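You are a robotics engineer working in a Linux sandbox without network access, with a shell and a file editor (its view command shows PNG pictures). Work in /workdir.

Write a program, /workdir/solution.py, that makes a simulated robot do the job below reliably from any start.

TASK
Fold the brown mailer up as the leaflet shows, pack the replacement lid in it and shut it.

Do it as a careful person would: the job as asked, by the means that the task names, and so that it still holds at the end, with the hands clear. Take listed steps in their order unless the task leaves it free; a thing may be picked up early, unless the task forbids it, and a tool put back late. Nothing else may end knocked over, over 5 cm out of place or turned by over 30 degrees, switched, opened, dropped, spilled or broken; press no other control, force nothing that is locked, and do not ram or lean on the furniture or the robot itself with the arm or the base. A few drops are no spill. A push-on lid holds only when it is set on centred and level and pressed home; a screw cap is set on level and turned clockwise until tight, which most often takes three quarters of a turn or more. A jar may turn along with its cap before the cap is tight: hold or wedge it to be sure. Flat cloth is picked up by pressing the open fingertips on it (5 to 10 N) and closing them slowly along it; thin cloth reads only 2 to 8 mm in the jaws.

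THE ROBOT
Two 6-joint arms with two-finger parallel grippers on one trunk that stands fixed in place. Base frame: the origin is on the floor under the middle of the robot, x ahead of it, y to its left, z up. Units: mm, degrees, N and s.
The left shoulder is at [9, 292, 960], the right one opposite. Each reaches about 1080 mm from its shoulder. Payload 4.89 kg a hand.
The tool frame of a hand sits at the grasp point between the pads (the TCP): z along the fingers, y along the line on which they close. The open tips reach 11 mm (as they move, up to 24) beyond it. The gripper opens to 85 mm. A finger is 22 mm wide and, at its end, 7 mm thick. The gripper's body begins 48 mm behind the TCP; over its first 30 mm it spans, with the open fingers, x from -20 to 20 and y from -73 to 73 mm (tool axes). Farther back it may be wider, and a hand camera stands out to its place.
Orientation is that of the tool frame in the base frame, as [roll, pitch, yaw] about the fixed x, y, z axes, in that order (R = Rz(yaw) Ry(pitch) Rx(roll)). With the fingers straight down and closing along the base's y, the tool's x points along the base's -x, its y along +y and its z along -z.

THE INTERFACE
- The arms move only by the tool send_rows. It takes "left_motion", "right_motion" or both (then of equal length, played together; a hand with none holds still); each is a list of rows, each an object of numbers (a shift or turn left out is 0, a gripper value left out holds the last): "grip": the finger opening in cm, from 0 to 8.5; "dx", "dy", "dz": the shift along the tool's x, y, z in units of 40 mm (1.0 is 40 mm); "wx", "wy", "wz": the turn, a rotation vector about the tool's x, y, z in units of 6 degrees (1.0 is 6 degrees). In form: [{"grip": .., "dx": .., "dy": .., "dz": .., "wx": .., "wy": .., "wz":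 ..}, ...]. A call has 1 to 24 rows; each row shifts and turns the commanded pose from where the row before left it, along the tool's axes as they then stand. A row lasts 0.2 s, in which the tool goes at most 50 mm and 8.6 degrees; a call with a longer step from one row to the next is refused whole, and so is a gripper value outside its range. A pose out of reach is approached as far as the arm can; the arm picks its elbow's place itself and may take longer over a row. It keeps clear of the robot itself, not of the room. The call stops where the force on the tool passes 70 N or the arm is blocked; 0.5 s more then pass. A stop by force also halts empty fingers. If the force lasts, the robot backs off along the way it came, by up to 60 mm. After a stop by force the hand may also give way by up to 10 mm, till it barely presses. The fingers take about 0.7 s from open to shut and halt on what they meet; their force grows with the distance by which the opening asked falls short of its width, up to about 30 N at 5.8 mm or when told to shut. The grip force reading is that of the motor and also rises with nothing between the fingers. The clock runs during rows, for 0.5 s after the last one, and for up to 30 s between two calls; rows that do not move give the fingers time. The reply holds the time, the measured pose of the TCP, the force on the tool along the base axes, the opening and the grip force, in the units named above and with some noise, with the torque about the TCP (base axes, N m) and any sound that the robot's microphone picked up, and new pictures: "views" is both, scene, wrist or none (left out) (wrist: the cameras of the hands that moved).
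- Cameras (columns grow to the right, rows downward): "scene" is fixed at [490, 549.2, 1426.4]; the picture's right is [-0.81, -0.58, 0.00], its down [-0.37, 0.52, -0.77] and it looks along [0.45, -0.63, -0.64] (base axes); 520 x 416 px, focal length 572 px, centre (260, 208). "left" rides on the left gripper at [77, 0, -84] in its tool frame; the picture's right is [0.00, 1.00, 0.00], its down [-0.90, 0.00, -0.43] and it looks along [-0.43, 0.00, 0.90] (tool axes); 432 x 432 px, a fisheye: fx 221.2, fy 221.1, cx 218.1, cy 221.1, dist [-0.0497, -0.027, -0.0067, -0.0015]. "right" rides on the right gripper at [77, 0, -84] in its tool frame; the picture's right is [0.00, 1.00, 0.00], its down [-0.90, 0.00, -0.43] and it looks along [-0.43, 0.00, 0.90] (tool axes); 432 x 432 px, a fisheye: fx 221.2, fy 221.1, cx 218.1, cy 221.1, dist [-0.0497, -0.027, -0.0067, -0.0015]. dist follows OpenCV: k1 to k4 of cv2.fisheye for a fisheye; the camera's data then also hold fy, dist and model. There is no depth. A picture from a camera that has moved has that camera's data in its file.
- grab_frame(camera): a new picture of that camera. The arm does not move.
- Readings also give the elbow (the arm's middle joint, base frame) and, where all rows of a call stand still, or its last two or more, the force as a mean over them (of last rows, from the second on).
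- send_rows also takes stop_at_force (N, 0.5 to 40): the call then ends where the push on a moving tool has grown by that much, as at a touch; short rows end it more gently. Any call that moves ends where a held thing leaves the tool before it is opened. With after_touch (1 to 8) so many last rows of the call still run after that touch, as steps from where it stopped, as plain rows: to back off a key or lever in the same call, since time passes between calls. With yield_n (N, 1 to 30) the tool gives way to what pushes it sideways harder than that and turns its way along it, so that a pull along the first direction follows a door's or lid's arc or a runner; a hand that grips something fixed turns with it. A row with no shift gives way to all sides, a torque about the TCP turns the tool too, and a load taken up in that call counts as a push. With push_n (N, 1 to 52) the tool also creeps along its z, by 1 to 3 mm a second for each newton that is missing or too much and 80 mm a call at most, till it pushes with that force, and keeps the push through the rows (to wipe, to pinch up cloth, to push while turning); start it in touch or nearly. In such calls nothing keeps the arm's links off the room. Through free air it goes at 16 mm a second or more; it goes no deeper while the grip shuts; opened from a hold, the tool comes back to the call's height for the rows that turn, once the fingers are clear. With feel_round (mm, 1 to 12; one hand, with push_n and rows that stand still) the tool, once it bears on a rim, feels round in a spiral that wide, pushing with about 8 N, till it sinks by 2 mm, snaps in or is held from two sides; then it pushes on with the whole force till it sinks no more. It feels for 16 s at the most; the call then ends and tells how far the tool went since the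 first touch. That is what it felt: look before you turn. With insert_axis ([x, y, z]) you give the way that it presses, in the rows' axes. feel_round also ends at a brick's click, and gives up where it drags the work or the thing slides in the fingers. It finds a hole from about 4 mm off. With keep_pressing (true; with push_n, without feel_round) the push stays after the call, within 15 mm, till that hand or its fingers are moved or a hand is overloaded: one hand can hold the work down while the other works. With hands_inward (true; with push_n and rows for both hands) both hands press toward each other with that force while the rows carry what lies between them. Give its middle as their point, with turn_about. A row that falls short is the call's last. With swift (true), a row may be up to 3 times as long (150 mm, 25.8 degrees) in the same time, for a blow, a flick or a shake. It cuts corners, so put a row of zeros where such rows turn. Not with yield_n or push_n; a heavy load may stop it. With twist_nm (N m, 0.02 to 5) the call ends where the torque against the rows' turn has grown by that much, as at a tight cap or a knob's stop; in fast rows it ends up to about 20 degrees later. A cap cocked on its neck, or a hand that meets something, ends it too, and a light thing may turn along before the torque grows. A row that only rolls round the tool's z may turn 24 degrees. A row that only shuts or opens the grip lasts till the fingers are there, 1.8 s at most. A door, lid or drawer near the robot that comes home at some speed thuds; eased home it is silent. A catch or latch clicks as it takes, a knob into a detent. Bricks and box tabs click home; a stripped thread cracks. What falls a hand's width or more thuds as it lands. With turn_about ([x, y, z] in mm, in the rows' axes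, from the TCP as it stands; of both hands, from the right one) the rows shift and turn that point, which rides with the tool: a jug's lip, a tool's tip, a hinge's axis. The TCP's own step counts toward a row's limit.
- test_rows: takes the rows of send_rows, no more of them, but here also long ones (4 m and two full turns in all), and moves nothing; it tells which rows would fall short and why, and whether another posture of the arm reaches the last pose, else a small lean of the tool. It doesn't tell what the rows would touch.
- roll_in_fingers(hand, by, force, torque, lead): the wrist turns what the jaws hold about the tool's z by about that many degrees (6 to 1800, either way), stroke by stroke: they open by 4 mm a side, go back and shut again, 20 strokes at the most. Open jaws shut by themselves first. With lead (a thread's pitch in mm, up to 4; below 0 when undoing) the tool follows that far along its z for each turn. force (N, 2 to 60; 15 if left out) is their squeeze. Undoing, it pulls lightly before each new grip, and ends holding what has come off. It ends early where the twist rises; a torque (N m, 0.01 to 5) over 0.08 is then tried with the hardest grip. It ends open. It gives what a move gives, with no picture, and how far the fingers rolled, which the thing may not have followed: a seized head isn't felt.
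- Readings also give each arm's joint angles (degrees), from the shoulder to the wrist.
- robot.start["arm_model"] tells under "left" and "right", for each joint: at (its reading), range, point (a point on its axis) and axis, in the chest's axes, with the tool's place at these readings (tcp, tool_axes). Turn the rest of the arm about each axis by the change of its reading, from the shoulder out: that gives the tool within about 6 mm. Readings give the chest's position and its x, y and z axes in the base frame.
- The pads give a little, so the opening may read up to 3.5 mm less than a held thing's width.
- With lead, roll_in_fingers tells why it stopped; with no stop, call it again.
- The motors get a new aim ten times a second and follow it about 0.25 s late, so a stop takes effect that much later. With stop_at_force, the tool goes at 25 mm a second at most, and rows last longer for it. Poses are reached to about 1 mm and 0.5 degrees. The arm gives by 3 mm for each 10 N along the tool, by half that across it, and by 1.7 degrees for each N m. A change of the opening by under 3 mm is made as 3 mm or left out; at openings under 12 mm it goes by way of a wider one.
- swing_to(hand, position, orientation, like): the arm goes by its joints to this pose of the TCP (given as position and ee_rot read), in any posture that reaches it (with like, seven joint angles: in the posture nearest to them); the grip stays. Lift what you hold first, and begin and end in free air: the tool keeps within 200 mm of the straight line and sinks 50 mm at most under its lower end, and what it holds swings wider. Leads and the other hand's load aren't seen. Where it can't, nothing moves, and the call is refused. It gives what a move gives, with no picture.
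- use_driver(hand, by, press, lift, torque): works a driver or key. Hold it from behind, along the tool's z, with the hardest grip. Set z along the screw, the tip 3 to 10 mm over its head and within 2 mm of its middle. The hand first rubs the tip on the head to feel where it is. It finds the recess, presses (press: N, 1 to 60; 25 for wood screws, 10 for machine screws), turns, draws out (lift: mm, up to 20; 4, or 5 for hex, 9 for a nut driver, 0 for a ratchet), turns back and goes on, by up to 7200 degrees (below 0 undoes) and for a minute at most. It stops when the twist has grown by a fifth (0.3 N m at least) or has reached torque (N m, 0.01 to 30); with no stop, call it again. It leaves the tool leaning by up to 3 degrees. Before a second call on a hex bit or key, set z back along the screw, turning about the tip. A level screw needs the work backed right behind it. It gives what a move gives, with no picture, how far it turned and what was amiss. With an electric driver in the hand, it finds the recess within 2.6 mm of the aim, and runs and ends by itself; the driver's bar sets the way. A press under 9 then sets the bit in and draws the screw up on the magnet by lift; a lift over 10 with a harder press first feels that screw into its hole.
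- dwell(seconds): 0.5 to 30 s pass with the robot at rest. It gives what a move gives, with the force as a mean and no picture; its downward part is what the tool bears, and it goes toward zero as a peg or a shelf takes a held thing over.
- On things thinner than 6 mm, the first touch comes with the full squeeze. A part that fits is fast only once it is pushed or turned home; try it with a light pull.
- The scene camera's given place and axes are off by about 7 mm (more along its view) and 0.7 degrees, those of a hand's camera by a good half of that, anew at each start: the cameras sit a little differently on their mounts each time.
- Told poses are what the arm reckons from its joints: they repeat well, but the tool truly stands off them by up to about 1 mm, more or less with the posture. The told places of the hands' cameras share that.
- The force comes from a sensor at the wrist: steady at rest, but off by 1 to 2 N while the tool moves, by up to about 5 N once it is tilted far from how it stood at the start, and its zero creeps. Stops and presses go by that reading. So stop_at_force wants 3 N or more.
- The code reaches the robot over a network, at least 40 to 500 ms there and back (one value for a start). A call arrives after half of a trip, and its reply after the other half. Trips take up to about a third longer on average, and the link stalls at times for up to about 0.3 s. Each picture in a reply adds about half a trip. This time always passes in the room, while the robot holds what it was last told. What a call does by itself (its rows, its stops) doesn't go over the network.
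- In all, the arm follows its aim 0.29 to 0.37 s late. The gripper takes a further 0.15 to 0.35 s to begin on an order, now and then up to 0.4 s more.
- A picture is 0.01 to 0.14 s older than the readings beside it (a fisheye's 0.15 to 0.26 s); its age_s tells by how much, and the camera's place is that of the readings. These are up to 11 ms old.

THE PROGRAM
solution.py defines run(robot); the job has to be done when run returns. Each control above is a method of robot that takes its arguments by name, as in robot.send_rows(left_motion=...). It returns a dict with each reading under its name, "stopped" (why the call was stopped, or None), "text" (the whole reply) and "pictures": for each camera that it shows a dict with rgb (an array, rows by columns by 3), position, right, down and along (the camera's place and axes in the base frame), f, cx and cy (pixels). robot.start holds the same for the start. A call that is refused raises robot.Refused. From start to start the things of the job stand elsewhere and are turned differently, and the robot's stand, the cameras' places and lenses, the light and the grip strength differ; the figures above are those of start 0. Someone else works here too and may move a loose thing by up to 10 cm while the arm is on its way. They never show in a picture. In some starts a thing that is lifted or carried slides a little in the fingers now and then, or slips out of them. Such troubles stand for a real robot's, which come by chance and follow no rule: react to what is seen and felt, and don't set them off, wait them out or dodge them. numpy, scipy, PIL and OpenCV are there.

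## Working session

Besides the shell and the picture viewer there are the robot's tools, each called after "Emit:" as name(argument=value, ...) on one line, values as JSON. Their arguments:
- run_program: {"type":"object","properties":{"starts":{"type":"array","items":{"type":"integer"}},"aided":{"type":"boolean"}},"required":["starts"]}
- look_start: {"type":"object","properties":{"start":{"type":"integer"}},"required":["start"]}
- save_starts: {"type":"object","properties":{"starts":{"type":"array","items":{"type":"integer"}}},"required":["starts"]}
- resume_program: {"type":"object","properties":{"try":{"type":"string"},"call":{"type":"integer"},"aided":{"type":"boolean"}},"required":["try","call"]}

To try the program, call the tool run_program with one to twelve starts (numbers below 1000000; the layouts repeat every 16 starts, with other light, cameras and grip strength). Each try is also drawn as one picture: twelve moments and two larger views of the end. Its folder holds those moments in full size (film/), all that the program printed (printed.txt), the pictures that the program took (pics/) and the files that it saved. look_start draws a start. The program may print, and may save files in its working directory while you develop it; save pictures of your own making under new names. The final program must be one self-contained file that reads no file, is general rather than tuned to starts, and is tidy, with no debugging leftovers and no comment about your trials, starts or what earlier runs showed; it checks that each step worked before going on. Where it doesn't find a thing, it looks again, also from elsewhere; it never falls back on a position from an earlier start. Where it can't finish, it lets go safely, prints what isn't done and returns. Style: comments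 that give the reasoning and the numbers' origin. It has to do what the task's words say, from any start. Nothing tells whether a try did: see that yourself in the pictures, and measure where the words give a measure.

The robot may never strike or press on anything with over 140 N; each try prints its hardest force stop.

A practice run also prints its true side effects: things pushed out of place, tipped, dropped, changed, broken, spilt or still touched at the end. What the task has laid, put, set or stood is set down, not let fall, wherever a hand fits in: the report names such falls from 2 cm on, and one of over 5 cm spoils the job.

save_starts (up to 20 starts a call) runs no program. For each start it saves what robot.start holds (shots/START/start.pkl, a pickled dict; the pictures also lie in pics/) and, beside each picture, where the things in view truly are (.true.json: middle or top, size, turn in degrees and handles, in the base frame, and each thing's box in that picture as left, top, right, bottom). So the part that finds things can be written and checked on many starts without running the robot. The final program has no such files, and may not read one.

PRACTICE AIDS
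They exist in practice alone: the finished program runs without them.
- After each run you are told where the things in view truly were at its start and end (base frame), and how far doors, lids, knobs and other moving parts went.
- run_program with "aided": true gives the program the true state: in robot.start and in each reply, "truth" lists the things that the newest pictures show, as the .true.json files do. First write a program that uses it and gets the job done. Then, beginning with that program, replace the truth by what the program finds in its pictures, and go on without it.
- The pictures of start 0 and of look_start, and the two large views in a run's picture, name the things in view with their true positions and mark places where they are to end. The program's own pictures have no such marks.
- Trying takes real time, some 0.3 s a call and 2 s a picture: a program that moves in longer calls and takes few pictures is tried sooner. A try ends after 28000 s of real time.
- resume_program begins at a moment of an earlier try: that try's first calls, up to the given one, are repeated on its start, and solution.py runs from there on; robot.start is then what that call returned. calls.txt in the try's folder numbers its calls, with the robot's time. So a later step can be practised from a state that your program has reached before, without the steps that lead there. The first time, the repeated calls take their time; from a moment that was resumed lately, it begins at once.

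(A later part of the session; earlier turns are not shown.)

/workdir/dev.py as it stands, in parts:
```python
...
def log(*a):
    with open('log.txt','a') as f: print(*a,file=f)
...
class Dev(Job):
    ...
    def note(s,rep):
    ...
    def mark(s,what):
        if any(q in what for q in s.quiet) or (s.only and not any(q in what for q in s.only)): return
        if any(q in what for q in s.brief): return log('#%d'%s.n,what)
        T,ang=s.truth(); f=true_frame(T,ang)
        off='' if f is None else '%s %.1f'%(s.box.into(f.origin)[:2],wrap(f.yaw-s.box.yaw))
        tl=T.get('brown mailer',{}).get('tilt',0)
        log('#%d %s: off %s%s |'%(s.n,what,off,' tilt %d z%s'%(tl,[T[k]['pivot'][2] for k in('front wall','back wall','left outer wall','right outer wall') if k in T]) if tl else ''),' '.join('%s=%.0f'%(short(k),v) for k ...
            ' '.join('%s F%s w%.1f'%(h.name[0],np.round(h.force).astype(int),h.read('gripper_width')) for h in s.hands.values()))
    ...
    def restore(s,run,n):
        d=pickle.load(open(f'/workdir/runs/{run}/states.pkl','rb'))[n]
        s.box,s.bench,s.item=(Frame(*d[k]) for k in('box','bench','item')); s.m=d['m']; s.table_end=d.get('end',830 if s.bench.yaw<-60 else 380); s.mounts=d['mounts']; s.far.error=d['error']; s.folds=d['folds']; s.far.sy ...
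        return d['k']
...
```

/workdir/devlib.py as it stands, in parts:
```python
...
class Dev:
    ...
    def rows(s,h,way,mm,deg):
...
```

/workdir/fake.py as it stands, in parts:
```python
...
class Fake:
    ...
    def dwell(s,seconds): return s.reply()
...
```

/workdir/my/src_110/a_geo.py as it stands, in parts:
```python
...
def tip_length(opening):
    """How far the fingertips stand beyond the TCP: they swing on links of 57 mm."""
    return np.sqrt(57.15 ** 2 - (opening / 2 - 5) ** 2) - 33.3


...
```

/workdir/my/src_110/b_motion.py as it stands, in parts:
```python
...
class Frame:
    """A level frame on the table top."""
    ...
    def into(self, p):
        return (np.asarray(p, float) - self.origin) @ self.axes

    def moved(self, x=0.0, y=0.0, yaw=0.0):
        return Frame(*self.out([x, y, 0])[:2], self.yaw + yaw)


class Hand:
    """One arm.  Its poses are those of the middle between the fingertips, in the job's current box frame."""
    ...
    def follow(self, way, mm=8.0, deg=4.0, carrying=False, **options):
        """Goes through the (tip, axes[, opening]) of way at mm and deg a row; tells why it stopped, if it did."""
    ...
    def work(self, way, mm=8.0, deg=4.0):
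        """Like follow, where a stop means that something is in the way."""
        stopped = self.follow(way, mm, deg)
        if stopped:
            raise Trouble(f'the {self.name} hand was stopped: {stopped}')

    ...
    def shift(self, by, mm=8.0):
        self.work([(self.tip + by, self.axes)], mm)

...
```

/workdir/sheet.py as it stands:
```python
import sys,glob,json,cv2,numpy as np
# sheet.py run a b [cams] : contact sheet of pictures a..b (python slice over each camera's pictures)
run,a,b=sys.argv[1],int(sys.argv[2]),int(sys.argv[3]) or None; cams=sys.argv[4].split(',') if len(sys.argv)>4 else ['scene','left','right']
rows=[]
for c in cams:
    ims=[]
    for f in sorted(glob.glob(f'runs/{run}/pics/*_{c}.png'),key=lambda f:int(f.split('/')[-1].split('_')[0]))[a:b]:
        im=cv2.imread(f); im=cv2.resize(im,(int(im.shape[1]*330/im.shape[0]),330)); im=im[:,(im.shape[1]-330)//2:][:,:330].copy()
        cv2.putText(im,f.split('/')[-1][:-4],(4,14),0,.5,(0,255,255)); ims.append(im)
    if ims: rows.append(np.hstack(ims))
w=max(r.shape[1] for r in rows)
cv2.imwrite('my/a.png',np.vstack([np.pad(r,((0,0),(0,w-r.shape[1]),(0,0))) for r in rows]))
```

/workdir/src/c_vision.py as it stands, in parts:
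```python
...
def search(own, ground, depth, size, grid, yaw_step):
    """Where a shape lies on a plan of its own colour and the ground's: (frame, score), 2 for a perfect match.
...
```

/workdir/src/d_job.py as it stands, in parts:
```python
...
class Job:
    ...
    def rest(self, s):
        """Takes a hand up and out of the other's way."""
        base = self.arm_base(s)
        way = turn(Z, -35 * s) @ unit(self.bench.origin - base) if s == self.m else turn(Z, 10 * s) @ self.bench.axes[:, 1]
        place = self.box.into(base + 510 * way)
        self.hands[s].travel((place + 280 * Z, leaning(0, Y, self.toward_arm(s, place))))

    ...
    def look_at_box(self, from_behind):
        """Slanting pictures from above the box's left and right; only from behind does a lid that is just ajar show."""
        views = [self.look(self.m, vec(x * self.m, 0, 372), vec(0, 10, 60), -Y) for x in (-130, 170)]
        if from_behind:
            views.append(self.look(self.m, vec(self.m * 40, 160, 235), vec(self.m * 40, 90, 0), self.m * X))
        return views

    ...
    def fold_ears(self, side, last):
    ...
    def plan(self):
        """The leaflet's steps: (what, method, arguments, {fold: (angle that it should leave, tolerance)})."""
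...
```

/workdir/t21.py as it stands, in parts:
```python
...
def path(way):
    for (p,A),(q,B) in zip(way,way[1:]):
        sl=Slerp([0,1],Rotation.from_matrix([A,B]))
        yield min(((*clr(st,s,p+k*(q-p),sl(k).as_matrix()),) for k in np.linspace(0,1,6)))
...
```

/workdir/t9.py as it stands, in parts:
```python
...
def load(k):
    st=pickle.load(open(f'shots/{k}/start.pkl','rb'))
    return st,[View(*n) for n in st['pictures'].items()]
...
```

```bash
cd /workdir && sed -n '298,368p' runs/111_start265/calls.txt | cut -c1-160; cat > solution.py <<'E'
import sys; sys.path.insert(0,'/workdir')
from dev import *
def run(robot):
    j=Dev(robot); k=j.restore('111_start265',298)
    for st in j.plan()[:k]: j.aims.update(st[3])
    orig=Hand.work
    def sweep(s,name,way,back_to):
        h=j.hands[s]
        for i in range(0,len(way),3):
            r=h.follow(way[i:i+3],stop_at_force=9); j.mark(f'{name} {i} {r} {h.true_tip-h.tip} tip {h.tip}')
        j.note(robot.dwell(seconds=9)); h.work(way[:back_to:-1],15)
    j.sweep=sweep
    j.fold_ears(-1,True); j.mark('end')
E
```

```text
298 660.8 s send_rows
299 663.1 s send_rows
300 664.5 s send_rows
301 667.6 s send_rows
302 668.9 s send_rows
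303 670.3 s send_rows
304 671.6 s send_rows
305 671.9 s grab_frame
306 674.1 s send_rows
307 676.1 s send_rows
308 678.1 s send_rows
309 681.1 s send_rows
310 682.4 s send_rows
311 689.2 s send_rows
312 690.7 s send_rows
313 700.5 s dwell
314 703.7 s send_rows
315 705.6 s send_rows
316 707.1 s send_rows
317 708.6 s send_rows
318 709.9 s send_rows
319 711.3 s send_rows
320 712.6 s send_rows
321 716.9 s send_rows
322 718.8 s send_rows
323 721.2 s send_rows
324 722.6 s send_rows
325 724.0 s send_rows
326 729.6 s send_rows
327 730.9 s send_rows
328 737.5 s send_rows
329 738.9 s send_rows
330 748.6 s dwell
331 750.0 s send_rows
332 754.9 s send_rows
333 760.0 s send_rows
334 761.4 s send_rows
335 762.9 s send_rows
336 764.2 s send_rows
337 765.5 s send_rows
338 769.2 s send_rows
339 770.9 s send_rows
340 775.3 s send_rows
341 776.7 s send_rows
342 778.0 s send_rows
343 779.4 s send_rows
344 781.4 s send_rows
345 782.7 s send_rows
346 784.7 s send_rows
347 786.5 s send_rows
348 789.6 s send_rows
349 791.0 s send_rows
350 792.3 s send_rows
351 793.6 s send_rows
352 796.9 s send_rows
353 798.2 s send_rows
354 799.6 s send_rows
355 800.9 s send_rows
356 803.7 s send_rows
357 805.5 s dwell
358 805.7 s grab_frame
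359 808.2 s send_rows
360 810.0 s dwell
361 810.3 s grab_frame
362 814.9 s send_rows
363 816.3 s send_rows
364 817.6 s send_rows
365 819.0 s send_rows
366 822.0 s send_rows
367 823.4 s send_rows
368 826.5 s send_rows
```

Emit:
resume_program(try="111_start265", call=298, aided=true)

```text
start 265: the program ran to its end; ended at 840 s after 133 calls; force stops 0; side effects: none; picture: runs/112_start265/film.png
truly, at the start (base frame, mm): brown mailer middle [456.0, 560.0, 741.0], turned -55.0 degrees; replacement lid middle [681.0, 389.0, 756.0], turned -156.0 degrees; brown mailer inside top [459.0, 562.0, 743.0], turned -55.0 degrees; brown mailer front wall middle [386.0, 512.0, 741.0], turned to 0.0 degrees (shut 90.0, open 0.0); brown mailer right front ear middle [452.0, 418.0, 741.0], turned to -0.0 degrees (shut 90.0, open 0.0); brown mailer left front ear middle [321.0, 606.0, 741.0], turned to -0.0 degrees (shut 90.0, open 0.0); brown mailer right outer wall middle [526.0, 460.0, 741.0], turned to -0.0 degrees (shut 90.0, open 0.0); brown mailer left outer wall middle [386.0, 661.0, 741.0], turned to -0.0 degrees (shut 90.0, open 0.0); brown mailer right wall top middle [544.0, 433.0, 741.0], turned to 0.0 degrees (shut 90.0, open 0.0); brown mailer back wall middle [526.0, 609.0, 741.0], turned to -0.0 degrees (shut 90.0, open 0.0); brown mailer left wall top middle [367.0, 687.0, 741.0], turned to 0.0 degrees (shut 90.0, open 0.0); brown mailer right inner wall middle [562.0, 407.0, 741.0], turned to 0.0 degrees (shut 90.0, open 0.0); brown mailer right back ear middle [590.0, 514.0, 741.0], turned to 0.0 degrees (shut 90.0, open 0.0); brown mailer left inner wall middle [349.0, 713.0, 741.0], turned to 0.0 degrees (shut 90.0,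 open 0.0); brown mailer left back ear middle [459.0, 703.0, 741.0], turned to 0.0 degrees (shut 90.0, open 0.0); brown mailer lid middle [595.0, 657.0, 741.0], turned to -0.0 degrees (shut 90.0, open 0.0)
truly, at the end (base frame, mm): brown mailer middle [550.0, 327.0, 741.0], turned -46.0 degrees; replacement lid middle [914.0, 378.0, 756.0], turned -156.0 degrees; brown mailer inside top [553.0, 329.0, 743.0], turned -46.0 degrees; brown mailer left lid wing middle [525.0, 446.0, 855.0], turned to 0.0 degrees (shut 90.0, open 0.0); brown mailer tuck flap middle [605.0, 379.0, 933.0], turned to 2.6 degrees (shut 90.0, open 0.0); brown mailer lid middle [597.0, 372.0, 854.0], turned to -9.5 degrees (shut 90.0, open 0.0); brown mailer left back ear middle [509.0, 414.0, 769.0], turned to 86.1 degrees (shut 90.0, open 0.0); brown mailer left inner wall middle [421.0, 461.0, 742.0], turned to -0.0 degrees (shut 90.0, open 0.0); brown mailer left wall top middle [443.0, 438.0, 742.0], turned to -0.0 degrees (shut 90.0, open 0.0); brown mailer left outer wall middle [465.0, 415.0, 742.0], turned to 0.0 degrees (shut 90.0, open 0.0); brown mailer left front ear middle [463.0, 368.0, 771.0], turned to 89.8 degrees (shut 90.0, open 0.0); brown mailer back wall middle [591.0, 366.0, 771.0], turned to 90.4 degrees (shut 90.0, open 0.0); brown mailer right lid wing middle [669.0, 297.0, 855.0], turned to 0.0 degrees (shut 90.0, open 0.0); brown mailer front wall middle [508.0, 286.0, 770.0], turned to 85.2 degrees (shut 90.0, open 0.0); brown mailer right front ear middle [591.0, 235.0, 771.0], turned to 80.1 degrees (shut 90.0, open 0.0)
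truly, parts that move: brown mailer front wall turns from 90 (shut) to 0 (open) degrees: 0 at the start, 0 to 145.4 on the way, 85.2 at the end; brown mailer right front ear turns from 90 (shut) to 0 (open) degrees: -0 at the start, -25.2 to 152.3 on the way, 80.1 at the end; brown mailer left front ear turns from 90 (shut) to 0 (open) degrees: -0 at the start, -25.2 to 150.5 on the way, 89.8 at the end; brown mailer right outer wall turns from 90 (shut) to 0 (open) degrees: -0 at the start, -0 to 0.1 on the way, 0.1 at the end; brown mailer left outer wall turns from 90 (shut) to 0 (open) degrees: -0 at the start, -0 to 0.1 on the way, 0 at the end; brown mailer right wall top turns from 90 (shut) to 0 (open) degrees: 0 at the start, 0 to 0 on the way, -0 at the end; brown mailer back wall turns from 90 (shut) to 0 (open) degrees: -0 at the start, -0 to 152.9 on the way, 90.4 at the end; brown mailer left wall top turns from 90 (shut) to 0 (open) degrees: 0 at the start, 0 to 0 on the way, -0 at the end
```

```bash
cd /workdir && ./lastlog | cut -c1-250
```

```text
/workdir/runs/112_start265/
#306 gain 0.00
#317 front ear 0 None [-0.1 -0.1 -0.1] tip [-123.   -89.8   15.4]: off [1.6 1.2] -1.0 | Lfe=-11 Rbe=92 Rfe=90 back=78 front=82 lid=-10 | l F[ 0  0 -1] w0.0 r F[ 2  3 31] w0.0
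#321 front ear 3 None [ 0.  -0.4 -0.4] tip [-132.7  -68.4   15.8]: off [1.7 1.1] -1.0 | Lbe=-28 Lfe=6 Rbe=92 Rfe=89 back=78 front=82 lid=-10 | l F[0 0 0] w0.0 r F[ 2  3 31] w0.0
#325 front ear 6 None [-0.1 -0.5 -0.7] tip [-131.8  -47.1   16.2]: off [1.6 1.1] -1.0 | Lbe=-28 Lfe=28 Rbe=92 Rfe=89 back=78 front=82 lid=-10 | l F[ 0 -1  0] w0.0 r F[ 2  2 31] w0.0
#329 front ear 9 None [-0.2  0.3 -0.5] tip [-126.4  -33.6   17.7]: off [1.7 1. ] -1.1 | Lbe=-28 Lfe=48 Rbe=92 Rfe=89 back=78 front=82 lid=-10 | l F[-2  0  0] w0.0 r F[ 2  2 31] w0.0
#333 front ear 12 None [-0.2 -0.2 -0.4] tip [-114.5  -23.3   21.5]: off [1.7 1. ] -1.1 | Lbe=-28 Lfe=69 Rbe=92 Rfe=89 back=78 front=82 lid=-10 | l F[-1  0 -1] w0.0 r F[ 2  2 31] w0.0
#337 front ear 15 None [0.6 0.  0.1] tip [-97.7 -18.3  24.6]: off [1.7 1. ] -1.1 | Lbe=-28 Lfe=95 Rbe=92 Rfe=88 back=78 front=82 lid=-10 | l F[-1  0  0] w0.0 r F[ 2  1 31] w0.0
#341 front ear 18 None [-0.7 -0.2 -0.3] tip [-80.4 -20.5  26.5]: off [1.8 0.9] -1.2 | Lbe=-28 Lfe=118 Rbe=92 Rfe=88 back=78 front=82 lid=-10 | l F[-2  1  0] w0.0 r F[ 2  1 31] w0.0
#345 front ear 21 None [-0.2  0.3 -0.2] tip [-67.3 -26.7  27.7]: off [1.8 0.9] -1.2 | Lbe=-28 Lfe=143 Rbe=92 Rfe=88 back=78 front=82 lid=-10 | l F[0 1 0] w0.0 r F[ 2  1 31] w0.0
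#349 front ear 24 None [-0.4  0.3  0.1] tip [-63.2 -30.   27.5]: off [1.9 0.9] -1.3 | Lbe=-28 Lfe=150 Rbe=92 Rfe=88 back=78 front=82 lid=-10 | l F[-1  1  0] w0.0 r F[ 2  1 31] w0.0
#354 front ear done: off [1.9 0.8] -1.3 | Lbe=-28 Lfe=90 Rbe=92 Rfe=87 back=78 front=82 lid=-10 | l F[1 1 0] w0.0 r F[ 3  0 31] w0.0
#361 front squared [-74.3 -73.7  39.7] [-74.  -72.3  46.1]: off [1.7 0.9] -1.6 | Lfe=90 Rbe=92 Rfe=81 back=78 front=85 lid=-10 | l F[0 1 0] w0.0 r F[ 4 -2 32] w0.0
#369 back ear 0 None [ 0.4 -0.1 -0. ] tip [-124.5   84.6   15.5]: off [1.7 0.8] -1.7 | Lbe=-8 Lfe=90 Rbe=92 Rfe=81 back=78 front=85 lid=-10 | l F[0 3 0] w0.0 r F[ 3 -1 32] w0.0
#373 back ear 3 None [0.5 0.1 0.2] tip [-132.1   63.5   15.9]: off [1.7 0.8] -1.7 | Lbe=15 Lfe=90 Rbe=92 Rfe=81 back=81 front=85 lid=-10 | l F[0 3 0] w0.0 r F[ 3 -2 32] w0.0
#377 back ear 6 None [ 0.2 -0.5  0.4] tip [-132.2   47.8   16.2]: off [1.7 0.8] -1.7 | Lbe=31 Lfe=90 Rbe=92 Rfe=81 back=88 front=85 lid=-10 | l F[0 3 0] w0.0 r F[ 3 -2 32] w0.0
#381 back ear 9 None [ 0.2 -0.3 -0.5] tip [-124.3   32.    17.7]: off [1.8 0.8] -1.7 | Lbe=52 Lfe=90 Rbe=92 Rfe=81 back=90 front=85 lid=-10 | l F[-1  2  0] w0.0 r F[ 3 -2 32] w0.0
#385 back ear 12 None [-0.2 -0.5  0.7] tip [-110.    22.2   21.5]: off [1.8 0.8] -1.7 | Lbe=75 Lfe=90 Rbe=92 Rfe=81 back=86 front=85 lid=-10 | l F[-1  2  1] w0.0 r F[ 3 -1 32] w0.0
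#389 back ear 15 None [-0.1 -0.6  0.3] tip [-94.1  18.9  24.5]: off [1.7 0.8] -1.7 | Lbe=95 Lfe=90 Rbe=92 Rfe=81 back=83 front=85 lid=-10 | l F[-1  1  0] w0.0 r F[ 3 -2 32] w0.0
#393 back ear 18 None [-0.1 -0.4  0.2] tip [-78.4  21.8  26.4]: off [1.7 0.8] -1.7 | Lbe=116 Lfe=90 Rbe=92 Rfe=81 back=78 front=85 lid=-10 | l F[-1  1  0] w0.0 r F[ 3 -1 31] w0.0
#397 back ear 21 None [ 0.1 -0.2  0.3] tip [-64.2  31.3  27. ]: off [1.7 0.8] -1.7 | Lbe=139 Lfe=90 Rbe=92 Rfe=81 back=75 front=85 lid=-10 | l F[-1  1  0] w0.0 r F[ 3 -1 32] w0.0
#401 back ear 24 None [-0.4 -0.4  0.3] tip [-60.7  35.   26.7]: off [1.7 0.7] -1.7 | Lbe=145 Lfe=90 Rbe=92 Rfe=81 back=74 front=85 lid=-10 | l F[-1  0  0] w0.0 r F[ 3 -1 32] w0.0
#407 back ear done: off [1.8 0.8] -1.7 | Lbe=86 Lfe=90 Rbe=92 Rfe=81 back=74 front=85 lid=-10 | l F[ 0  1 -1] w0.0 r F[ 3 -1 31] w0.0
#414 back squared [-40.2  62.6  33.7] [-40.   61.5  36.7]: off [1.7 0.8] -1.7 | Lbe=86 Lfe=90 Rbe=92 Rfe=80 back=92 flap=3 front=85 lid=-10 | l F[0 3 1] w0.0 r F[ 3 -2 32] w0.0
#431 end: off [1.5 1.4] -1.5 | Lbe=86 Lfe=90 Rfe=80 back=90 flap=3 front=85 lid=-10 | l F[0 0 0] w0.0 r F[-1  0  1] w0.0
```

```bash
cd /workdir && cat > solution.py <<'E'
import sys; sys.path.insert(0,'/workdir')
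from dev import *
def run(robot):
    j=Dev(robot); k=j.restore('111_start265',298)
    log(robot.start['text'][:700]); j.mark('now'); h=j.near; log(h.tip,h.true_tip)
    j.note(robot.dwell(seconds=3)); j.mark('later')
E
```

```text
(no output)
```

Emit:
resume_program(try="111_start265", call=329, aided=true)

```text
start 265: the program ran to its end; ended at 745 s after 7 calls; force stops 0; side effects: post box is still touched; post box left back ear is still touched; post box right front ear is still touched; picture: runs/113_start265/film.png
truly, at the start (base frame, mm): brown mailer middle [456.0, 560.0, 741.0], turned -55.0 degrees; replacement lid middle [681.0, 389.0, 756.0], turned -156.0 degrees; brown mailer inside top [459.0, 562.0, 743.0], turned -55.0 degrees; brown mailer front wall middle [386.0, 512.0, 741.0], turned to 0.0 degrees (shut 90.0, open 0.0); brown mailer right front ear middle [452.0, 418.0, 741.0], turned to -0.0 degrees (shut 90.0, open 0.0); brown mailer left front ear middle [321.0, 606.0, 741.0], turned to -0.0 degrees (shut 90.0, open 0.0); brown mailer right outer wall middle [526.0, 460.0, 741.0], turned to -0.0 degrees (shut 90.0, open 0.0); brown mailer left outer wall middle [386.0, 661.0, 741.0], turned to -0.0 degrees (shut 90.0, open 0.0); brown mailer right wall top middle [544.0, 433.0, 741.0], turned to 0.0 degrees (shut 90.0, open 0.0); brown mailer back wall middle [526.0, 609.0, 741.0], turned to -0.0 degrees (shut 90.0, open 0.0); brown mailer left wall top middle [367.0, 687.0, 741.0], turned to 0.0 degrees (shut 90.0, open 0.0); brown mailer right inner wall middle [562.0, 407.0, 741.0], turned to 0.0 degrees (shut 90.0, open 0.0); brown mailer right back ear middle [590.0, 514.0, 741.0], turned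 to 0.0 degrees (shut 90.0, open 0.0); brown mailer left inner wall middle [349.0, 713.0, 741.0], turned to 0.0 degrees (shut 90.0, open 0.0); brown mailer left back ear middle [459.0, 703.0, 741.0], turned to 0.0 degrees (shut 90.0, open 0.0); brown mailer lid middle [595.0, 657.0, 741.0], turned to -0.0 degrees (shut 90.0, open 0.0)
truly, at the end (base frame, mm): brown mailer middle [550.0, 326.0, 741.0], turned -46.0 degrees; replacement lid middle [914.0, 378.0, 756.0], turned -156.0 degrees; brown mailer left back ear middle [508.0, 420.0, 771.0], turned to 72.3 degrees (shut 90.0, open 0.0); brown mailer left outer wall middle [465.0, 414.0, 742.0], turned to 0.1 degrees (shut 90.0, open 0.0); brown mailer left wall top middle [443.0, 437.0, 742.0], turned to -0.0 degrees (shut 90.0, open 0.0); brown mailer right back ear middle [636.0, 285.0, 771.0], turned to 92.0 degrees (shut 90.0, open 0.0); brown mailer left front ear middle [463.0, 366.0, 772.0], turned to 90.4 degrees (shut 90.0, open 0.0); brown mailer back wall middle [592.0, 366.0, 771.0], turned to 86.0 degrees (shut 90.0, open 0.0); brown mailer right front ear middle [589.0, 235.0, 772.0], turned to 82.9 degrees (shut 90.0, open 0.0); brown mailer left inner wall middle [421.0, 460.0, 742.0], turned to -0.0 degrees (shut 90.0, open 0.0); brown mailer front wall middle [507.0, 285.0, 770.0], turned to 83.8 degrees (shut 90.0, open 0.0); brown mailer right outer wall middle [635.0, 237.0, 742.0], turned to 0.1 degrees (shut 90.0, open 0.0); brown mailer left lid wing middle [532.0, 451.0, 854.0], turned to 0.0 degrees (shut 90.0, open 0.0); brown mailer lid middle [603.0, 377.0, 853.0], turned to -9.6 degrees (shut 90.0, open 0.0); brown mailer right wall top middle [657.0, 214.0, 742.0], turned to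 -0.0 degrees (shut 90.0, open 0.0); brown mailer right lid wing middle [675.0, 302.0, 854.0], turned to 0.0 degrees (shut 90.0, open 0.0)
truly, parts that move: brown mailer front wall turns from 90 (shut) to 0 (open) degrees: 0 at the start, 0 to 83.9 on the way, 83.8 at the end; brown mailer right front ear turns from 90 (shut) to 0 (open) degrees: -0 at the start, -0 to 90.7 on the way, 82.9 at the end; brown mailer left front ear turns from 90 (shut) to 0 (open) degrees: -0 at the start, -11.3 to 151.8 on the way, 90.4 at the end; brown mailer right outer wall turns from 90 (shut) to 0 (open) degrees: -0 at the start, -0 to 0.1 on the way, 0.1 at the end; brown mailer left outer wall turns from 90 (shut) to 0 (open) degrees: -0 at the start, -0 to 0.1 on the way, 0.1 at the end; brown mailer right wall top turns from 90 (shut) to 0 (open) degrees: 0 at the start, 0 to 0 on the way, -0 at the end; brown mailer back wall turns from 90 (shut) to 0 (open) degrees: -0 at the start, -0 to 86.5 on the way, 86 at the end; brown mailer left wall top turns from 90 (shut) to 0 (open) degrees: 0 at the start, 0 to 0 on the way, -0 at the end
```

```bash
cd /workdir && ./lastlog | cut -c1-250; python3 sheet.py $(basename $(ls -d runs/*/ | tail -1)) -1 0
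```

```text
/workdir/runs/113_start265/
   TEXT left hand out of reach, approached as far as the arm can: row 2 (row 2: the arm would meet the robot's body; short by 3.0 mm and 3.0 degrees)
time: 738.9
left_position: [470.9, 427.5, 779.7]
left_ee_rot: [179.7, 40.8, 153.9]
left_ft_force: [1.0, 2.5, 0.2]
left_ft_torque: [-0.11, 0.11, -0.19]
left_gripper_width: 0.0
left_gripper_force: 16.2
left_joint angles: [-44.5, 32.5, 0.0, 159.1, 207.9, 52.1, -64.9]
left_elbow: [227.9, 575.1, 1319.0]
left hand out of reach, approached as far as the arm can: row 2 (row 2: the arm would meet the robot's body; short by 3.0 mm and 3.0 degrees)
right_position: [583.4, 304.3, 766.2]
right_ee_rot: [-179.0, 43.1, -133.5]
right_ft_force: [1.9, -2.5, 32.4]
right_still pressing with: 32
right_ft_torque: [-0.16, -0.03, 0.44]
right_gripper_width: 0.0
right_gripper_force: 10.3
right_joint angles: [45.6, 62.
#301 now: off [1.8 0.8] -1.8 | Lbe=72 Lfe=90 Rbe=92 Rfe=83 back=86 flap=3 front=84 lid=-10 | l F[-1  2  0] w0.0 r F[ 3  0 32] w0.0
[-111.2   23.    21.8] [-111.2   23.    21.8]
#305 later: off [1.9 0.8] -1.9 | Lbe=72 Lfe=90 Rbe=92 Rfe=83 back=86 front=84 lid=-10 | l F[-1  3  0] w0.0 r F[ 3  0 32] w0.0
```

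```bash
cd /workdir && cat fake.py | head -60; cat chk.py | head -50; cat kin.py | head -50; cat runs/*/log.txt | grep -h 'out of reach' | sed 's/row [0-9]*//g; s/short by.*//' | sort | uniq -c; grep -c 'out of reach' runs/{081,094,110,111}_*/log.txt | grep -v ':0'
```

```text
# kinematic dry run: reports the worst margins between marks
from chk import *
import pickle
def panelpts(k,folds):
    o=np.array(PANELS[k][3],float); P=np.vstack([o+t*(np.roll(o,-1,0)-o) for t in(0,.25,.5,.75)]); Q,t=placed(k,folds)
    return np.column_stack([P,np.full(len(P),1.5)])@Q.T+t
class Fake:
    def __init__(s,k):
        s.start=pickle.load(open('shots/%d/start.pkl'%k,'rb')); s.job=None; s.M={}; s.k=0
        s.P={h:[np.array(s.start[h+'_position'],float),Rotation.from_euler('xyz',s.start[h+'_ee_rot'],degrees=True).as_matrix(),85.] for h in('left','right')}
        s.q7={}
    def reply(s,stopped=None):
        r={'stopped':stopped,'text':''}
        for h,(p,R,w) in s.P.items():
            r[h+'_position']=p.copy(); r[h+'_ee_rot']=Rotation.from_matrix(R).as_euler('xyz',degrees=True); r[h+'_gripper_width']=max(w,9 if p[2]<820 else 3); r[h+'_ft_force']=[0,0,0]
        return r
    def grab_frame(s,camera): return s.reply()
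    def dwell(s,seconds): return s.reply()
    def note(s,k,v,h):
        j=s.job; p,R,w=s.P[h]
        if v<s.M.get(k,(1e9,))[0]: s.M[k]=(v,np.round(j.box.into(p+R[:,2]*tip_length(w))).astype(int))
    def check(s,h):
        j=s.job; p,R,w=s.P[h]; A=kin.ik(h,p,R); o='left' if h=='right' else 'right'; n=h[0]+':'
        if A is None or 'caps' not in A: return s.note(n+'reach',-99 if A is None else 816-A['L'],h)
        s.note(n+'far',816-A['L']+15,h); s.note(n+'near',A['L']-140,h); s.note(n+'q7',175-abs(A['q7'])+15,h)
        if j.bench.yaw>-60: s.note(n+'wall',wallB(A),h)
        for a,b,r,nm in A['caps']:
            if nm not in('fing','link','cam'):
                for q in(a,b,(a+b)/2):
                    q=j.bench.into(q); s.note(n+'table',np.hypot(max(0,-35-q[1]),q[2])-r,h)
        if s.panels and j.folds:
            PP=j.box.out(np.vstack([panelpts(k,j.folds) for k in PANELS]))
            for a,b,r,nm in A['caps']:
                if nm not in('fing','link','cam','w3'):
                    u=b-a; k=np.clip((PP-a)@u/(u@u),0,1)[:,None]
                    s.note(n+nm+'/card',np.linalg.norm(PP-a-k*u,axis=1).min()-r,h)
        B=kin.ik(o,*s.P[o][:2])
        if B and 'caps' in B: c=armclear(A,B); s.note(n+'arms %s.%s'%c[1:],c[0],h)
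        tip=j.box.into(p+R[:,2]*tip_length(w)); Rb=j.box.axes.T@R
        po,Ro,wo=s.P[o]
        if np.linalg.norm(po-p)<300:
            s.note(n+'hands',cKDTree(allpts(po+Ro[:,2]*tip_length(wo),Ro,round(wo))).query(allpts(p+R[:,2]*tip_length(w),R,round(w))[::3],distance_upper_bound=100)[0].min(),h)
        if tip[2]<280 and s.panels:
            for g,part,nm in gaps(tip,Rb,round(w),j.folds)[:6]:
                s.note(n+part+'-'+nm,g*3,h)
    panels=True
    def send_rows(s,left_motion=None,right_motion=None,**o):
        for h,rows in(('left',left_motion),('right',right_motion)):
            if not rows: continue
            if o.get('stop_at_force',9)<8: rows=rows[:max(1,len(rows)//2)]
            for i,r in enumerate(rows):
                p,R,w=s.P[h]; d=np.array([r.get(k,0) for k in('dx','dy','dz')])*40
                s.P[h]=[p+R@d,R@Rotation.from_rotvec(np.radians([6*r.get(k,0) for k in('wx','wy','wz')])).as_matrix(),r.get('grip',w/10)*10]
                if np.linalg.norm(d)>12 or i%3==0 or i==len(rows)-1: s.check(h)
        return {**s.reply('touch' if o.get('stop_at_force',9)<8 else None),'text':'heard: click, click'}
class Dry(Job):
    limit=25
    def __init__(s,st,folds={}):
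        r=Fake(0 if st=='A' else 3); super().__init__(r); r.job=s; s.box=s.bench=STANDS[st]; s.folds=dict(folds); s.st=st; WALL[0]=555 if st=="B" else 548
        r.panels=False; s.rest(1); s.rest(-1); r.M={}; r.panels=True
# offline checks: reach, arm-arm, gripper vs panels
import kin
from dev import *
STANDS={'A':Frame(625,250,-90),'B':Frame(587,364,-45),'C':Frame(559,327,-45)}
def boxpts(x0,x1,y0,y1,b0,b1,st=4):
    g=np.array(np.meshgrid(steps(x0,x1,st),steps(y0,y1,st),steps(b0,b1,st))).reshape(3,-1).T
    m=(g[:,0]==x0)|(g[:,0]==x1)|(g[:,1]==y0)|(g[:,1]==y1)|(g[:,2]==b0)|(g[:,2]==b1)
    return g[m]*[1,1,-1]
def cloud(w):
    """gripper surface points in tool axes from the tips; dict part->points"""
    t=tip_length(w); out={}
    f=[]
    for b in np.arange(0,39,1.5):
        th=np.interp(b,[0,5,8,38],[6.5,7,13,13])
        for sy in(-1,1):
            for x in np.linspace(-11,11,9):
                for y in np.linspace(0,th,5): f.append([x,sy*(w/2+y),-b])
    out['fing']=np.array(f); f=[]
    for b in np.arange(39,t+100,3):
        hw=np.interp(b,[38,48,t+68,t+80,t+100],[w/2+13,w/2+30,65+w/10,65,43])
        for sy in(-1,1):
            for x in np.linspace(-19.5,19.5,7)*min(1,.6+(b-39)/30):
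                for y in np.linspace(w/2 if b<t+52 else 0,hw,9): f.append([x,sy*y,-b])
    out['link']=np.array(f)
    a=np.radians(np.arange(0,360,10)); out['body']=np.array([[40*np.cos(q),42*np.sin(q),-b] for q in a for b in np.arange(t+80,t+200,6)])
    out['box']=boxpts(-58,-30,-17,17,t+85,t+130,6); out['cam']=boxpts(40,100,-15,15,t+80,t+115,6)
    return out
def gaps(tip,R,w,folds,skip=()):
    res=[]
    for part,P in cloud(w).items():
        W=tip+P@R.T
        for n,p in PANELS.items():
            if n in skip: continue
            Q,t=placed(n,folds); L=(W-t)@Q
            d=depth_in(p[3],L[:,:2]); dz=np.abs(L[:,2]-1.5)-1.5
            g=np.where((d>0)&(dz<0),-np.minimum(d,3),np.hypot(np.maximum(-d,0),np.maximum(dz,0))).min()
            res.append((g,part,short(n)))
    return sorted(res)
def arm(st,s,tip,R,w=0,box=None):
    b=STANDS[st] if box is None else STANDS[st].moved(*box); Rw=b.axes@R
    return kin.ik('left' if s<0 else 'right',b.out(tip)-Rw[:,2]*tip_length(w),Rw)
def wallB(A):
    return min(WALL[0]-max(a@unit([1,-1,0]),b@unit([1,-1,0]))-r for a,b,r,n in A['caps'])
WALL=[516]
def show(tag,s,tip,R,w=0,folds=None,other=None,skip=(),box=None):
    o='%-14s %s '%(tag,np.round(tip).astype(int))
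    for st in 'AB':
        A=arm(st,s,tip,R,w,box)
        if A is None or 'caps' not in A: o+='| %s FAR %s '%(st,A and round(A['L'])); continue
        o+='| %s%s L%d q7 %d low %d'%(st,'' if A['ok'] else '!',A['L'],A['q7'],kin.low(A)[0])
import numpy as np
from devlib import *
SG={'left':1,'right':-1}
def ik(h,p,R):
    """points of the arm for the start branch; returns dict or None"""
    s=SG[h]; B=np.array([60,420*s,960.]); z=R[:,2]; W=p-242*z
    d=W-B; r=np.hypot(d[0],d[1])
    if r<140: return None
    az=np.arctan2(d[1],d[0])+s*np.arcsin(134/r)
    f=np.array([np.cos(az),np.sin(az),0]); lat=np.array([-f[1],f[0],0]); inb=-s*lat
    a5=np.cross(z,lat); n=np.linalg.norm(a5)
    if n<0.2: return None
    a5/=n            # wrist-2 axis, pointing from wrist 1 to wrist 2
    W2=W-100*a5; W1=W2-127*inb
    q=W1-B; x=q@f; y=q[2]; L=np.hypot(x,y)
    if L>816.5 or L<40: return dict(ok=False,L=L)
    flex=np.arccos(np.clip((L*L-425**2-392.2**2)/(2*425*392.2),-1,1))
    el=np.arctan2(y,x)+np.arctan2(392.2*np.sin(flex),425+392.2*np.cos(flex))
    E=B+425*(np.cos(el)*f+np.array([0,0,np.sin(el)]))
    q2=90-np.degrees(el); q7=np.degrees(np.arctan2(R[:,1]@a5,-(R[:,0]@a5)))*-s
    caps=[(B+138*inb,E+138*inb,58,'upper'),(E+150*inb,E-40*inb,58,'elbow'),(E+7*inb,W1,45,'fore'),(W1-20*inb,W2,45,'w1'),(W2-20*a5,W,45,'w2'),(W-20*z,p-100*z,42,'w3'),
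      (p-68*z+45*R[:,1],p-68*z-45*R[:,1],25,'link'),(p-60*z,p+10*z,15,'fing'),(p-97*z,p-97*z+80*R[:,0],22,'cam')]
    return dict(ok=np.degrees(flex)<=164 and -95<=q2<=112,L=L,flex=np.degrees(flex),q1=-s*np.degrees(az),q2=q2,q7=q7,caps=caps,E=E+138*inb,W=W,W1=W1)
def segd(a,b,c,d):
    t=np.linspace(0,1,13)[:,None]; P=a+(b-a)*t; u=d-c
    k=np.clip((P-c)@u/(u@u),0,1)[:,None]
    return np.linalg.norm(P-c-k*u,axis=1).min()
def clear(A,B):
    return min((segd(a,b,c,d)-r-q,n,m) for a,b,r,n in A['caps'] for c,d,q,m in B['caps'])
def low(A): return min((min(a[2],b[2])-r-740,n) for a,b,r,n in A['caps'] if n not in('fing',))
if __name__=='__main__':
    import pickle
    for k in (0,3,5):
        s=pickle.load(open('shots/%d/start.pkl'%k,'rb'))
        for h in SG:
            a=ik(h,np.array(s[h+'_position']),rpy(s[h+'_ee_rot']))
            print(h,s[h+'_joint angles'],s[h+'_elbow'],'|',np.array([a['q1'],a['q2'],a['flex'],a['q7']]),a['E'])
     47    TEXT left hand out of reach, approached as far as the arm can:  (: joint 3 at its end (1 is at the shoulder); 
     12    TEXT left hand out of reach, approached as far as the arm can:  (: the arm would meet the other arm; 
     11    TEXT left hand out of reach, approached as far as the arm can:  (: the arm would meet the robot's body; 
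      1    TEXT right hand out of reach, approached as far as the arm can:  (: joint 3 at its end (1 is at the shoulder); 
      4    TEXT right hand out of reach, approached as far as the arm can:  (: the arm would meet the other arm; 
      1 left hand out of reach, approached as far as the arm can:  (: the arm would meet the robot's body; 
runs/081_start240/log.txt:1
runs/094_start253/log.txt:1
runs/110_start259/log.txt:1
runs/110_start263/log.txt:1
runs/111_start263/log.txt:20
runs/111_start265/log.txt:2
```

```bash
cd /workdir && cat > rec.py <<'E'
# records the commanded poses of each step, in the box frame
from dev import *
STANDS={'A':Frame(625,250,-90),'B':Frame(587,364,-45),'C':Frame(559,327,-45)}
class Fake:
    def __init__(s,k):
        s.start=pickle.load(open('shots/%d/start.pkl'%k,'rb')); s.out=[]
        s.P={h:[np.array(s.start[h+'_position'],float),Rotation.from_euler('xyz',s.start[h+'_ee_rot'],degrees=True).as_matrix(),85.] for h in('left','right')}
    def reply(s,stopped=None):
        r={'stopped':stopped,'text':''}
        for h,(p,R,w) in s.P.items():
            r[h+'_position']=p.copy(); r[h+'_ee_rot']=Rotation.from_matrix(R).as_euler('xyz',degrees=True); r[h+'_gripper_width']=max(w,9 if p[2]<820 else 3); r[h+'_ft_force']=[0,0,0]
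        return r
    def dwell(s,seconds): return s.reply()
    def send_rows(s,left_motion=None,right_motion=None,**o):
        for h,rows in(('left',left_motion),('right',right_motion)):
            if not rows: continue
            if o.get('stop_at_force',9)<8: rows=rows[:max(1,len(rows)//2)]
            for i,r in enumerate(rows):
                p,R,w=s.P[h]; d=np.array([r.get(k,0) for k in('dx','dy','dz')])*40
                s.P[h]=[p+R@d,R@Rotation.from_rotvec(np.radians([6*r.get(k,0) for k in('wx','wy','wz')])).as_matrix(),r.get('grip',w/10)*10]
                s.out.append((h,*s.P[h]))
        return {**s.reply('touch' if o.get('stop_at_force',9)<8 else None),'text':'heard: click, click'}
class Rec(Job):
    def view(s,c): return None
    def box_in_place(s,h): return True
def record(st,box=(0,0,0)):
    """{(step, hand): [(p, R, w)]} in the base frame"""
    r=Fake(0 if st=='A' else 3); j=Rec(r); j.bench=STANDS[st]; j.box=j.bench.moved(*box); j.table_end=840 if st=='A' else 380
    j.rest(1); j.rest(-1); out={}
    def bear(h,way,f,limit): h.shift(way*limit*.4); return True
    for h in j.hands.values(): h.bear=lambda *a,h=h:bear(h,*a)
    for k,(what,step,how,aims) in enumerate(j.plan()):
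        r.out=[]
        if k!=11: step(*how)
        j.aims.update(aims); j.folds={n:a for n,(a,t) in j.aims.items()}
        j.look_at_box(k==13); j.rest(j.m)
        for h in('left','right'):
            P=[o[1:] for o in r.out if o[0]==h]; Q=P[:1]
            for o in P:
                if np.linalg.norm(o[0]-Q[-1][0])+4*np.degrees(Rotation.from_matrix(o[1].T@Q[-1][1]).magnitude())>30: Q.append(o)
            if Q: out[k,h]=Q
    return out,j
def rows_from(pose,way):
    p,R=pose; rows=[]
    for q,S,w in way:
        rows.append(dict(zip(('dx','dy','dz','wx','wy','wz'),map(float,[*R.T@(q-p)/40,*np.degrees(Rotation.from_matrix(R.T@S).as_rotvec())/6])))); p,R=q,S
    return rows
if __name__=='__main__':
    o,j=record('C'); print({k:len(v) for k,v in o.items()},sum(map(len,o.values())))
E
python3 rec.py; cat > solution.py <<'E'
import sys; sys.path.insert(0,'/workdir')
from rec import *
def run(robot):
    j=Job(robot); o,_=record('C',(-20,-5,0)); way=o[3,'left']
    for i in range(0,len(way),20):
        t=time.time(); r=robot.test_rows(left_motion=rows_from(j.hands[-1].aim,way[i:i+20])); log(i,r['text'][:900],time.time()-t)
    log(list(r))
import time
E
```

```text
{(0, 'left'): 86, (0, 'right'): 23, (1, 'left'): 42, (1, 'right'): 26, (2, 'left'): 109, (2, 'right'): 25, (3, 'left'): 147, (3, 'right'): 25, (4, 'left'): 49, (4, 'right'): 25, (5, 'left'): 46, (5, 'right'): 28, (6, 'left'): 74, (6, 'right'): 25, (7, 'left'): 62, (7, 'right'): 24, (8, 'left'): 62, (8, 'right'): 25, (9, 'left'): 66, (9, 'right'): 25, (10, 'left'): 62, (10, 'right'): 28, (11, 'left'): 21, (12, 'left'): 35, (13, 'left'): 63, (13, 'right'): 35} 1238
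```

Emit:
resume_program(try="111_start265", call=128)

```text
start 265: the program crashed; ended at 274 s after 0 calls; force stops 0; side effects: none; picture: runs/114_start265/film.png
truly, at the start (base frame, mm): brown mailer middle [456.0, 560.0, 741.0], turned -55.0 degrees; replacement lid middle [681.0, 389.0, 756.0], turned -156.0 degrees; brown mailer inside top [459.0, 562.0, 743.0], turned -55.0 degrees; brown mailer front wall middle [386.0, 512.0, 741.0], turned to 0.0 degrees (shut 90.0, open 0.0); brown mailer right front ear middle [452.0, 418.0, 741.0], turned to -0.0 degrees (shut 90.0, open 0.0); brown mailer left front ear middle [321.0, 606.0, 741.0], turned to -0.0 degrees (shut 90.0, open 0.0); brown mailer right outer wall middle [526.0, 460.0, 741.0], turned to -0.0 degrees (shut 90.0, open 0.0); brown mailer left outer wall middle [386.0, 661.0, 741.0], turned to -0.0 degrees (shut 90.0, open 0.0); brown mailer right wall top middle [544.0, 433.0, 741.0], turned to 0.0 degrees (shut 90.0, open 0.0); brown mailer back wall middle [526.0, 609.0, 741.0], turned to -0.0 degrees (shut 90.0, open 0.0); brown mailer left wall top middle [367.0, 687.0, 741.0], turned to 0.0 degrees (shut 90.0, open 0.0); brown mailer right inner wall middle [562.0, 407.0, 741.0], turned to 0.0 degrees (shut 90.0, open 0.0); brown mailer right back ear middle [590.0, 514.0, 741.0], turned to 0.0 degrees (shut 90.0, open 0.0); brown mailer left inner wall middle [349.0, 713.0, 741.0], turned to 0.0 degrees (shut 90.0, open 0.0); brown mailer left back ear middle [459.0, 703.0, 741.0], turned to 0.0 degrees (shut 90.0, open 0.0); brown mailer lid middle [595.0, 657.0, 741.0], turned to -0.0 degrees (shut 90.0, open 0.0)
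truly, at the end (base frame, mm): brown mailer middle [551.0, 327.0, 742.0], turned -45.0 degrees; replacement lid middle [914.0, 378.0, 756.0], turned -156.0 degrees; brown mailer inside top [554.0, 330.0, 743.0], turned -45.0 degrees; brown mailer left lid wing middle [599.0, 520.0, 742.0], turned to 0.0 degrees (shut 90.0, open 0.0); brown mailer left back ear middle [530.0, 468.0, 742.0], turned to 0.0 degrees (shut 90.0, open 0.0); brown mailer left inner wall middle [419.0, 459.0, 742.0], turned to 0.0 degrees (shut 90.0, open 0.0); brown mailer left wall top middle [442.0, 437.0, 742.0], turned to 0.0 degrees (shut 90.0, open 0.0); brown mailer left outer wall middle [465.0, 414.0, 742.0], turned to 0.0 degrees (shut 90.0, open 0.0); brown mailer lid middle [671.0, 446.0, 742.0], turned to -0.0 degrees (shut 90.0, open 0.0); brown mailer tuck flap middle [728.0, 503.0, 742.0], turned to -0.0 degrees (shut 90.0, open 0.0); brown mailer back wall middle [612.0, 387.0, 742.0], turned to -0.0 degrees (shut 90.0, open 0.0); brown mailer right front ear middle [572.0, 186.0, 741.0], turned to 0.0 degrees (shut 90.0, open 0.0); brown mailer front wall middle [491.0, 267.0, 741.0], turned to -0.0 degrees (shut 90.0, open 0.0); brown mailer left front ear middle [410.0, 349.0, 741.0], turned to 0.0 degrees (shut 90.0, open 0.0)
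truly, parts that move: brown mailer front wall turns from 90 (shut) to 0 (open) degrees: 0 at the start, 0 to 0 on the way, -0 at the end; brown mailer right front ear turns from 90 (shut) to 0 (open) degrees: -0 at the start, -0 to -0 on the way, 0 at the end; brown mailer left front ear turns from 90 (shut) to 0 (open) degrees: -0 at the start, -0 to -0 on the way, 0 at the end; brown mailer right outer wall turns from 90 (shut) to 0 (open) degrees: -0 at the start, -0 to -0 on the way, 0 at the end; brown mailer left outer wall turns from 90 (shut) to 0 (open) degrees: -0 at the start, -0 to -0 on the way, 0 at the end; brown mailer right wall top turns from 90 (shut) to 0 (open) degrees: 0 at the start, 0 to 0 on the way, 0 at the end; brown mailer back wall turns from 90 (shut) to 0 (open) degrees: -0 at the start, -0 to -0 on the way, -0 at the end; brown mailer left wall top turns from 90 (shut) to 0 (open) degrees: 0 at the start, 0 to 0 on the way, 0 at the end
Traceback (most recent call last):
  File "solution.py", line 4, in run
    j=Job(robot); o,_=record('C',(-20,-5,0)); way=o[3,'left']
                      ~~~~~~^^^^^^^^^^^^^^^^
  File "/workdir/rec.py", line 28, in record
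    r=Fake(0 if st=='A' else 3); j=Rec(r); j.bench=STANDS[st]; j.box=j.bench.moved(*box); j.table_end=840 if st=='A' else 380
  File "/workdir/rec.py", line 6, in __init__
    s.start=pickle.load(open('shots/%d/start.pkl'%k,'rb')); s.out=[]
                        ~~~~^^^^^^^^^^^^^^^^^^^^^^^^^^^^^
FileNotFoundError: [Errno 2] No such file or directory: 'shots/3/start.pkl'
```

```bash
cd /workdir && ./lastlog | cut -c1-950
```

```text
/workdir/runs/114_start265/cat: /workdir/runs/114_start265//log.txt: No such file or directory
```

```bash
cd /workdir && sed -i "s#open('shots/%d#open('/workdir/shots/%d#" rec.py
```

```text
(no output)
```

Emit:
resume_program(try="111_start265", call=128)

```text
start 265: the program ran to its end; ended at 277 s after 8 calls; force stops 0; side effects: none; picture: runs/115_start265/film.png
truly, at the start (base frame, mm): brown mailer middle [456.0, 560.0, 741.0], turned -55.0 degrees; replacement lid middle [681.0, 389.0, 756.0], turned -156.0 degrees; brown mailer inside top [459.0, 562.0, 743.0], turned -55.0 degrees; brown mailer front wall middle [386.0, 512.0, 741.0], turned to 0.0 degrees (shut 90.0, open 0.0); brown mailer right front ear middle [452.0, 418.0, 741.0], turned to -0.0 degrees (shut 90.0, open 0.0); brown mailer left front ear middle [321.0, 606.0, 741.0], turned to -0.0 degrees (shut 90.0, open 0.0); brown mailer right outer wall middle [526.0, 460.0, 741.0], turned to -0.0 degrees (shut 90.0, open 0.0); brown mailer left outer wall middle [386.0, 661.0, 741.0], turned to -0.0 degrees (shut 90.0, open 0.0); brown mailer right wall top middle [544.0, 433.0, 741.0], turned to 0.0 degrees (shut 90.0, open 0.0); brown mailer back wall middle [526.0, 609.0, 741.0], turned to -0.0 degrees (shut 90.0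, open 0.0); brown mailer left wall top middle [367.0, 687.0, 741.0], turned to 0.0 degrees (shut 90.0, open 0.0); brown mailer right inner wall middle [562.0, 407.0, 741.0], turned to 0.0 degrees (shut 90.0, open 0.0); brown mailer right back ear middle [590.0, 514.0, 741.0], turned to 0.0 degrees (shut 90.0, open 0.0); brown mailer left inner wall middle [349.0, 713.0, 741.0], turned to 0.0 degrees (shut 90.0, open 0.0); brown mailer left back ear middle [459.0, 703.0, 741.0], turned to 0.0 degrees (shut 90.0, open 0.0); brown mailer lid middle [595.0, 657.0, 741.0], turned to -0.0 degrees (shut 90.0, open 0.0)
truly, at the end (base frame, mm): brown mailer middle [551.0, 327.0, 742.0], turned -45.0 degrees; replacement lid middle [914.0, 378.0, 756.0], turned -156.0 degrees; brown mailer inside top [554.0, 330.0, 743.0], turned -45.0 degrees; brown mailer left lid wing middle [599.0, 520.0, 742.0], turned to 0.0 degrees (shut 90.0, open 0.0); brown mailer left back ear middle [530.0, 468.0, 742.0], turned to 0.0 degrees (shut 90.0, open 0.0); brown mailer left inner wall middle [419.0, 459.0, 742.0], turned to 0.0 degrees (shut 90.0, open 0.0); brown mailer left wall top middle [442.0, 437.0, 742.0], turned to 0.0 degrees (shut 90.0, open 0.0); brown mailer left outer wall middle [465.0, 414.0, 742.0], turned to 0.0 degrees (shut 90.0, open 0.0); brown mailer lid middle [671.0, 446.0, 742.0], turned to -0.0 degrees (shut 90.0, open 0.0); brown mailer tuck flap middle [728.0, 503.0, 742.0], turned to -0.0 degrees (shut 90.0, open 0.0); brown mailer back wall middle [612.0, 387.0, 742.0], turned to -0.0 degrees (shut 90.0, open 0.0); brown mailer right front ear middle [572.0, 186.0, 741.0], turned to 0.0 degrees (shut 90.0, open 0.0); brown mailer front wall middle [491.0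, 267.0, 741.0], turned to -0.0 degrees (shut 90.0, open 0.0); brown mailer left front ear middle [410.0, 349.0, 741.0], turned to 0.0 degrees (shut 90.0, open 0.0)
truly, parts that move: brown mailer front wall turns from 90 (shut) to 0 (open) degrees: 0 at the start, 0 to 0 on the way, -0 at the end; brown mailer right front ear turns from 90 (shut) to 0 (open) degrees: -0 at the start, -0 to -0 on the way, 0 at the end; brown mailer left front ear turns from 90 (shut) to 0 (open) degrees: -0 at the start, -0 to -0 on the way, 0 at the end; brown mailer right outer wall turns from 90 (shut) to 0 (open) degrees: -0 at the start, -0 to -0 on the way, -0 at the end; brown mailer left outer wall turns from 90 (shut) to 0 (open) degrees: -0 at the start, -0 to -0 on the way, 0 at the end; brown mailer right wall top turns from 90 (shut) to 0 (open) degrees: 0 at the start, 0 to 0 on the way, 0 at the end; brown mailer back wall turns from 90 (shut) to 0 (open) degrees: -0 at the start, -0 to -0 on the way, -0 at the end; brown mailer left wall top turns from 90 (shut) to 0 (open) degrees: 0 at the start, 0 to 0 on the way, 0 at the end
```

```bash
cd /workdir && ./lastlog | cut -c1-950
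```

```text
/workdir/runs/115_start265/
0 left hand would fall short: row 13 (row 13: the arm would meet the robot's body; short by 8.0 mm and 0.0 degrees; another posture of the arm reaches the last pose) 0.2255690097808838
20 every row is in reach 0.13835763931274414
40 left hand would fall short: row 16, 17, 18, 19, 20 (row 16: the arm would meet the robot's body; short by 7.0 mm and 7.0 degrees; another posture of the arm reaches the last pose) 0.197711706161499
60 left hand would fall short: row 9, 10, 11, 12, 13, 14, 15, 16, 17, 18, 19, 20 (row 9: the arm would meet the robot's body; short by 6.0 mm and 7.0 degrees; another posture of the arm reaches the la
80 every row is in reach 0.14608407020568848
100 every row is in reach 0.1556074619293213
120 every row is in reach 0.1533207893371582
140 every row is in reach 0.13087201118469238
['stopped', 'text', 'every row is in reach', 'pictures']
```

```bash
cd /workdir && cat > solution.py <<'E'
import sys; sys.path.insert(0,'/workdir')
from rec import *
def test(robot,j,h,way):
    bad=[]; why=set()
    for i in range(0,len(way),22):
        try: t=robot.test_rows(**{h+'_motion':rows_from(j.hands[-1 if h=='left' else 1].aim,way[i:i+22])})['text']
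        except robot.Refused as e: why.add('refused'); continue
        m=re.search(r'short: row ([\d, ]+) \(row \d+: ([^;]*);',t)
        if m: bad+=[i+int(n)-1 for n in m.group(1).split(',')]; why.add(m.group(2)[-12:])
    return bad,why
def run(robot):
    j=Job(robot); res={}
    for st in 'CBA':
        for off in ((-30,-6,0),(-15,-6,0),(0,-6,0),(15,-6,0),(15,6,0),(35,6,0)):
            o,jj=record(st,off); res[st,off]={}
            for (k,h),way in o.items():
                bad,why=test(robot,j,h,way)
                if bad or why:
                    b=jj.bench.moved(*off); tips=[np.round(b.into(way[i][0]+way[i][1][:,2]*tip_length(way[i][2]))).astype(int) for i in bad]
                    log(st,off,k,h,len(bad),why,*tips[::max(1,len(tips)//3)][:4]); res[st,off][k,h]=[way[i] for i in bad]
    pickle.dump(res,open('res.pkl','wb'))
E
```

```text
(no output)
```

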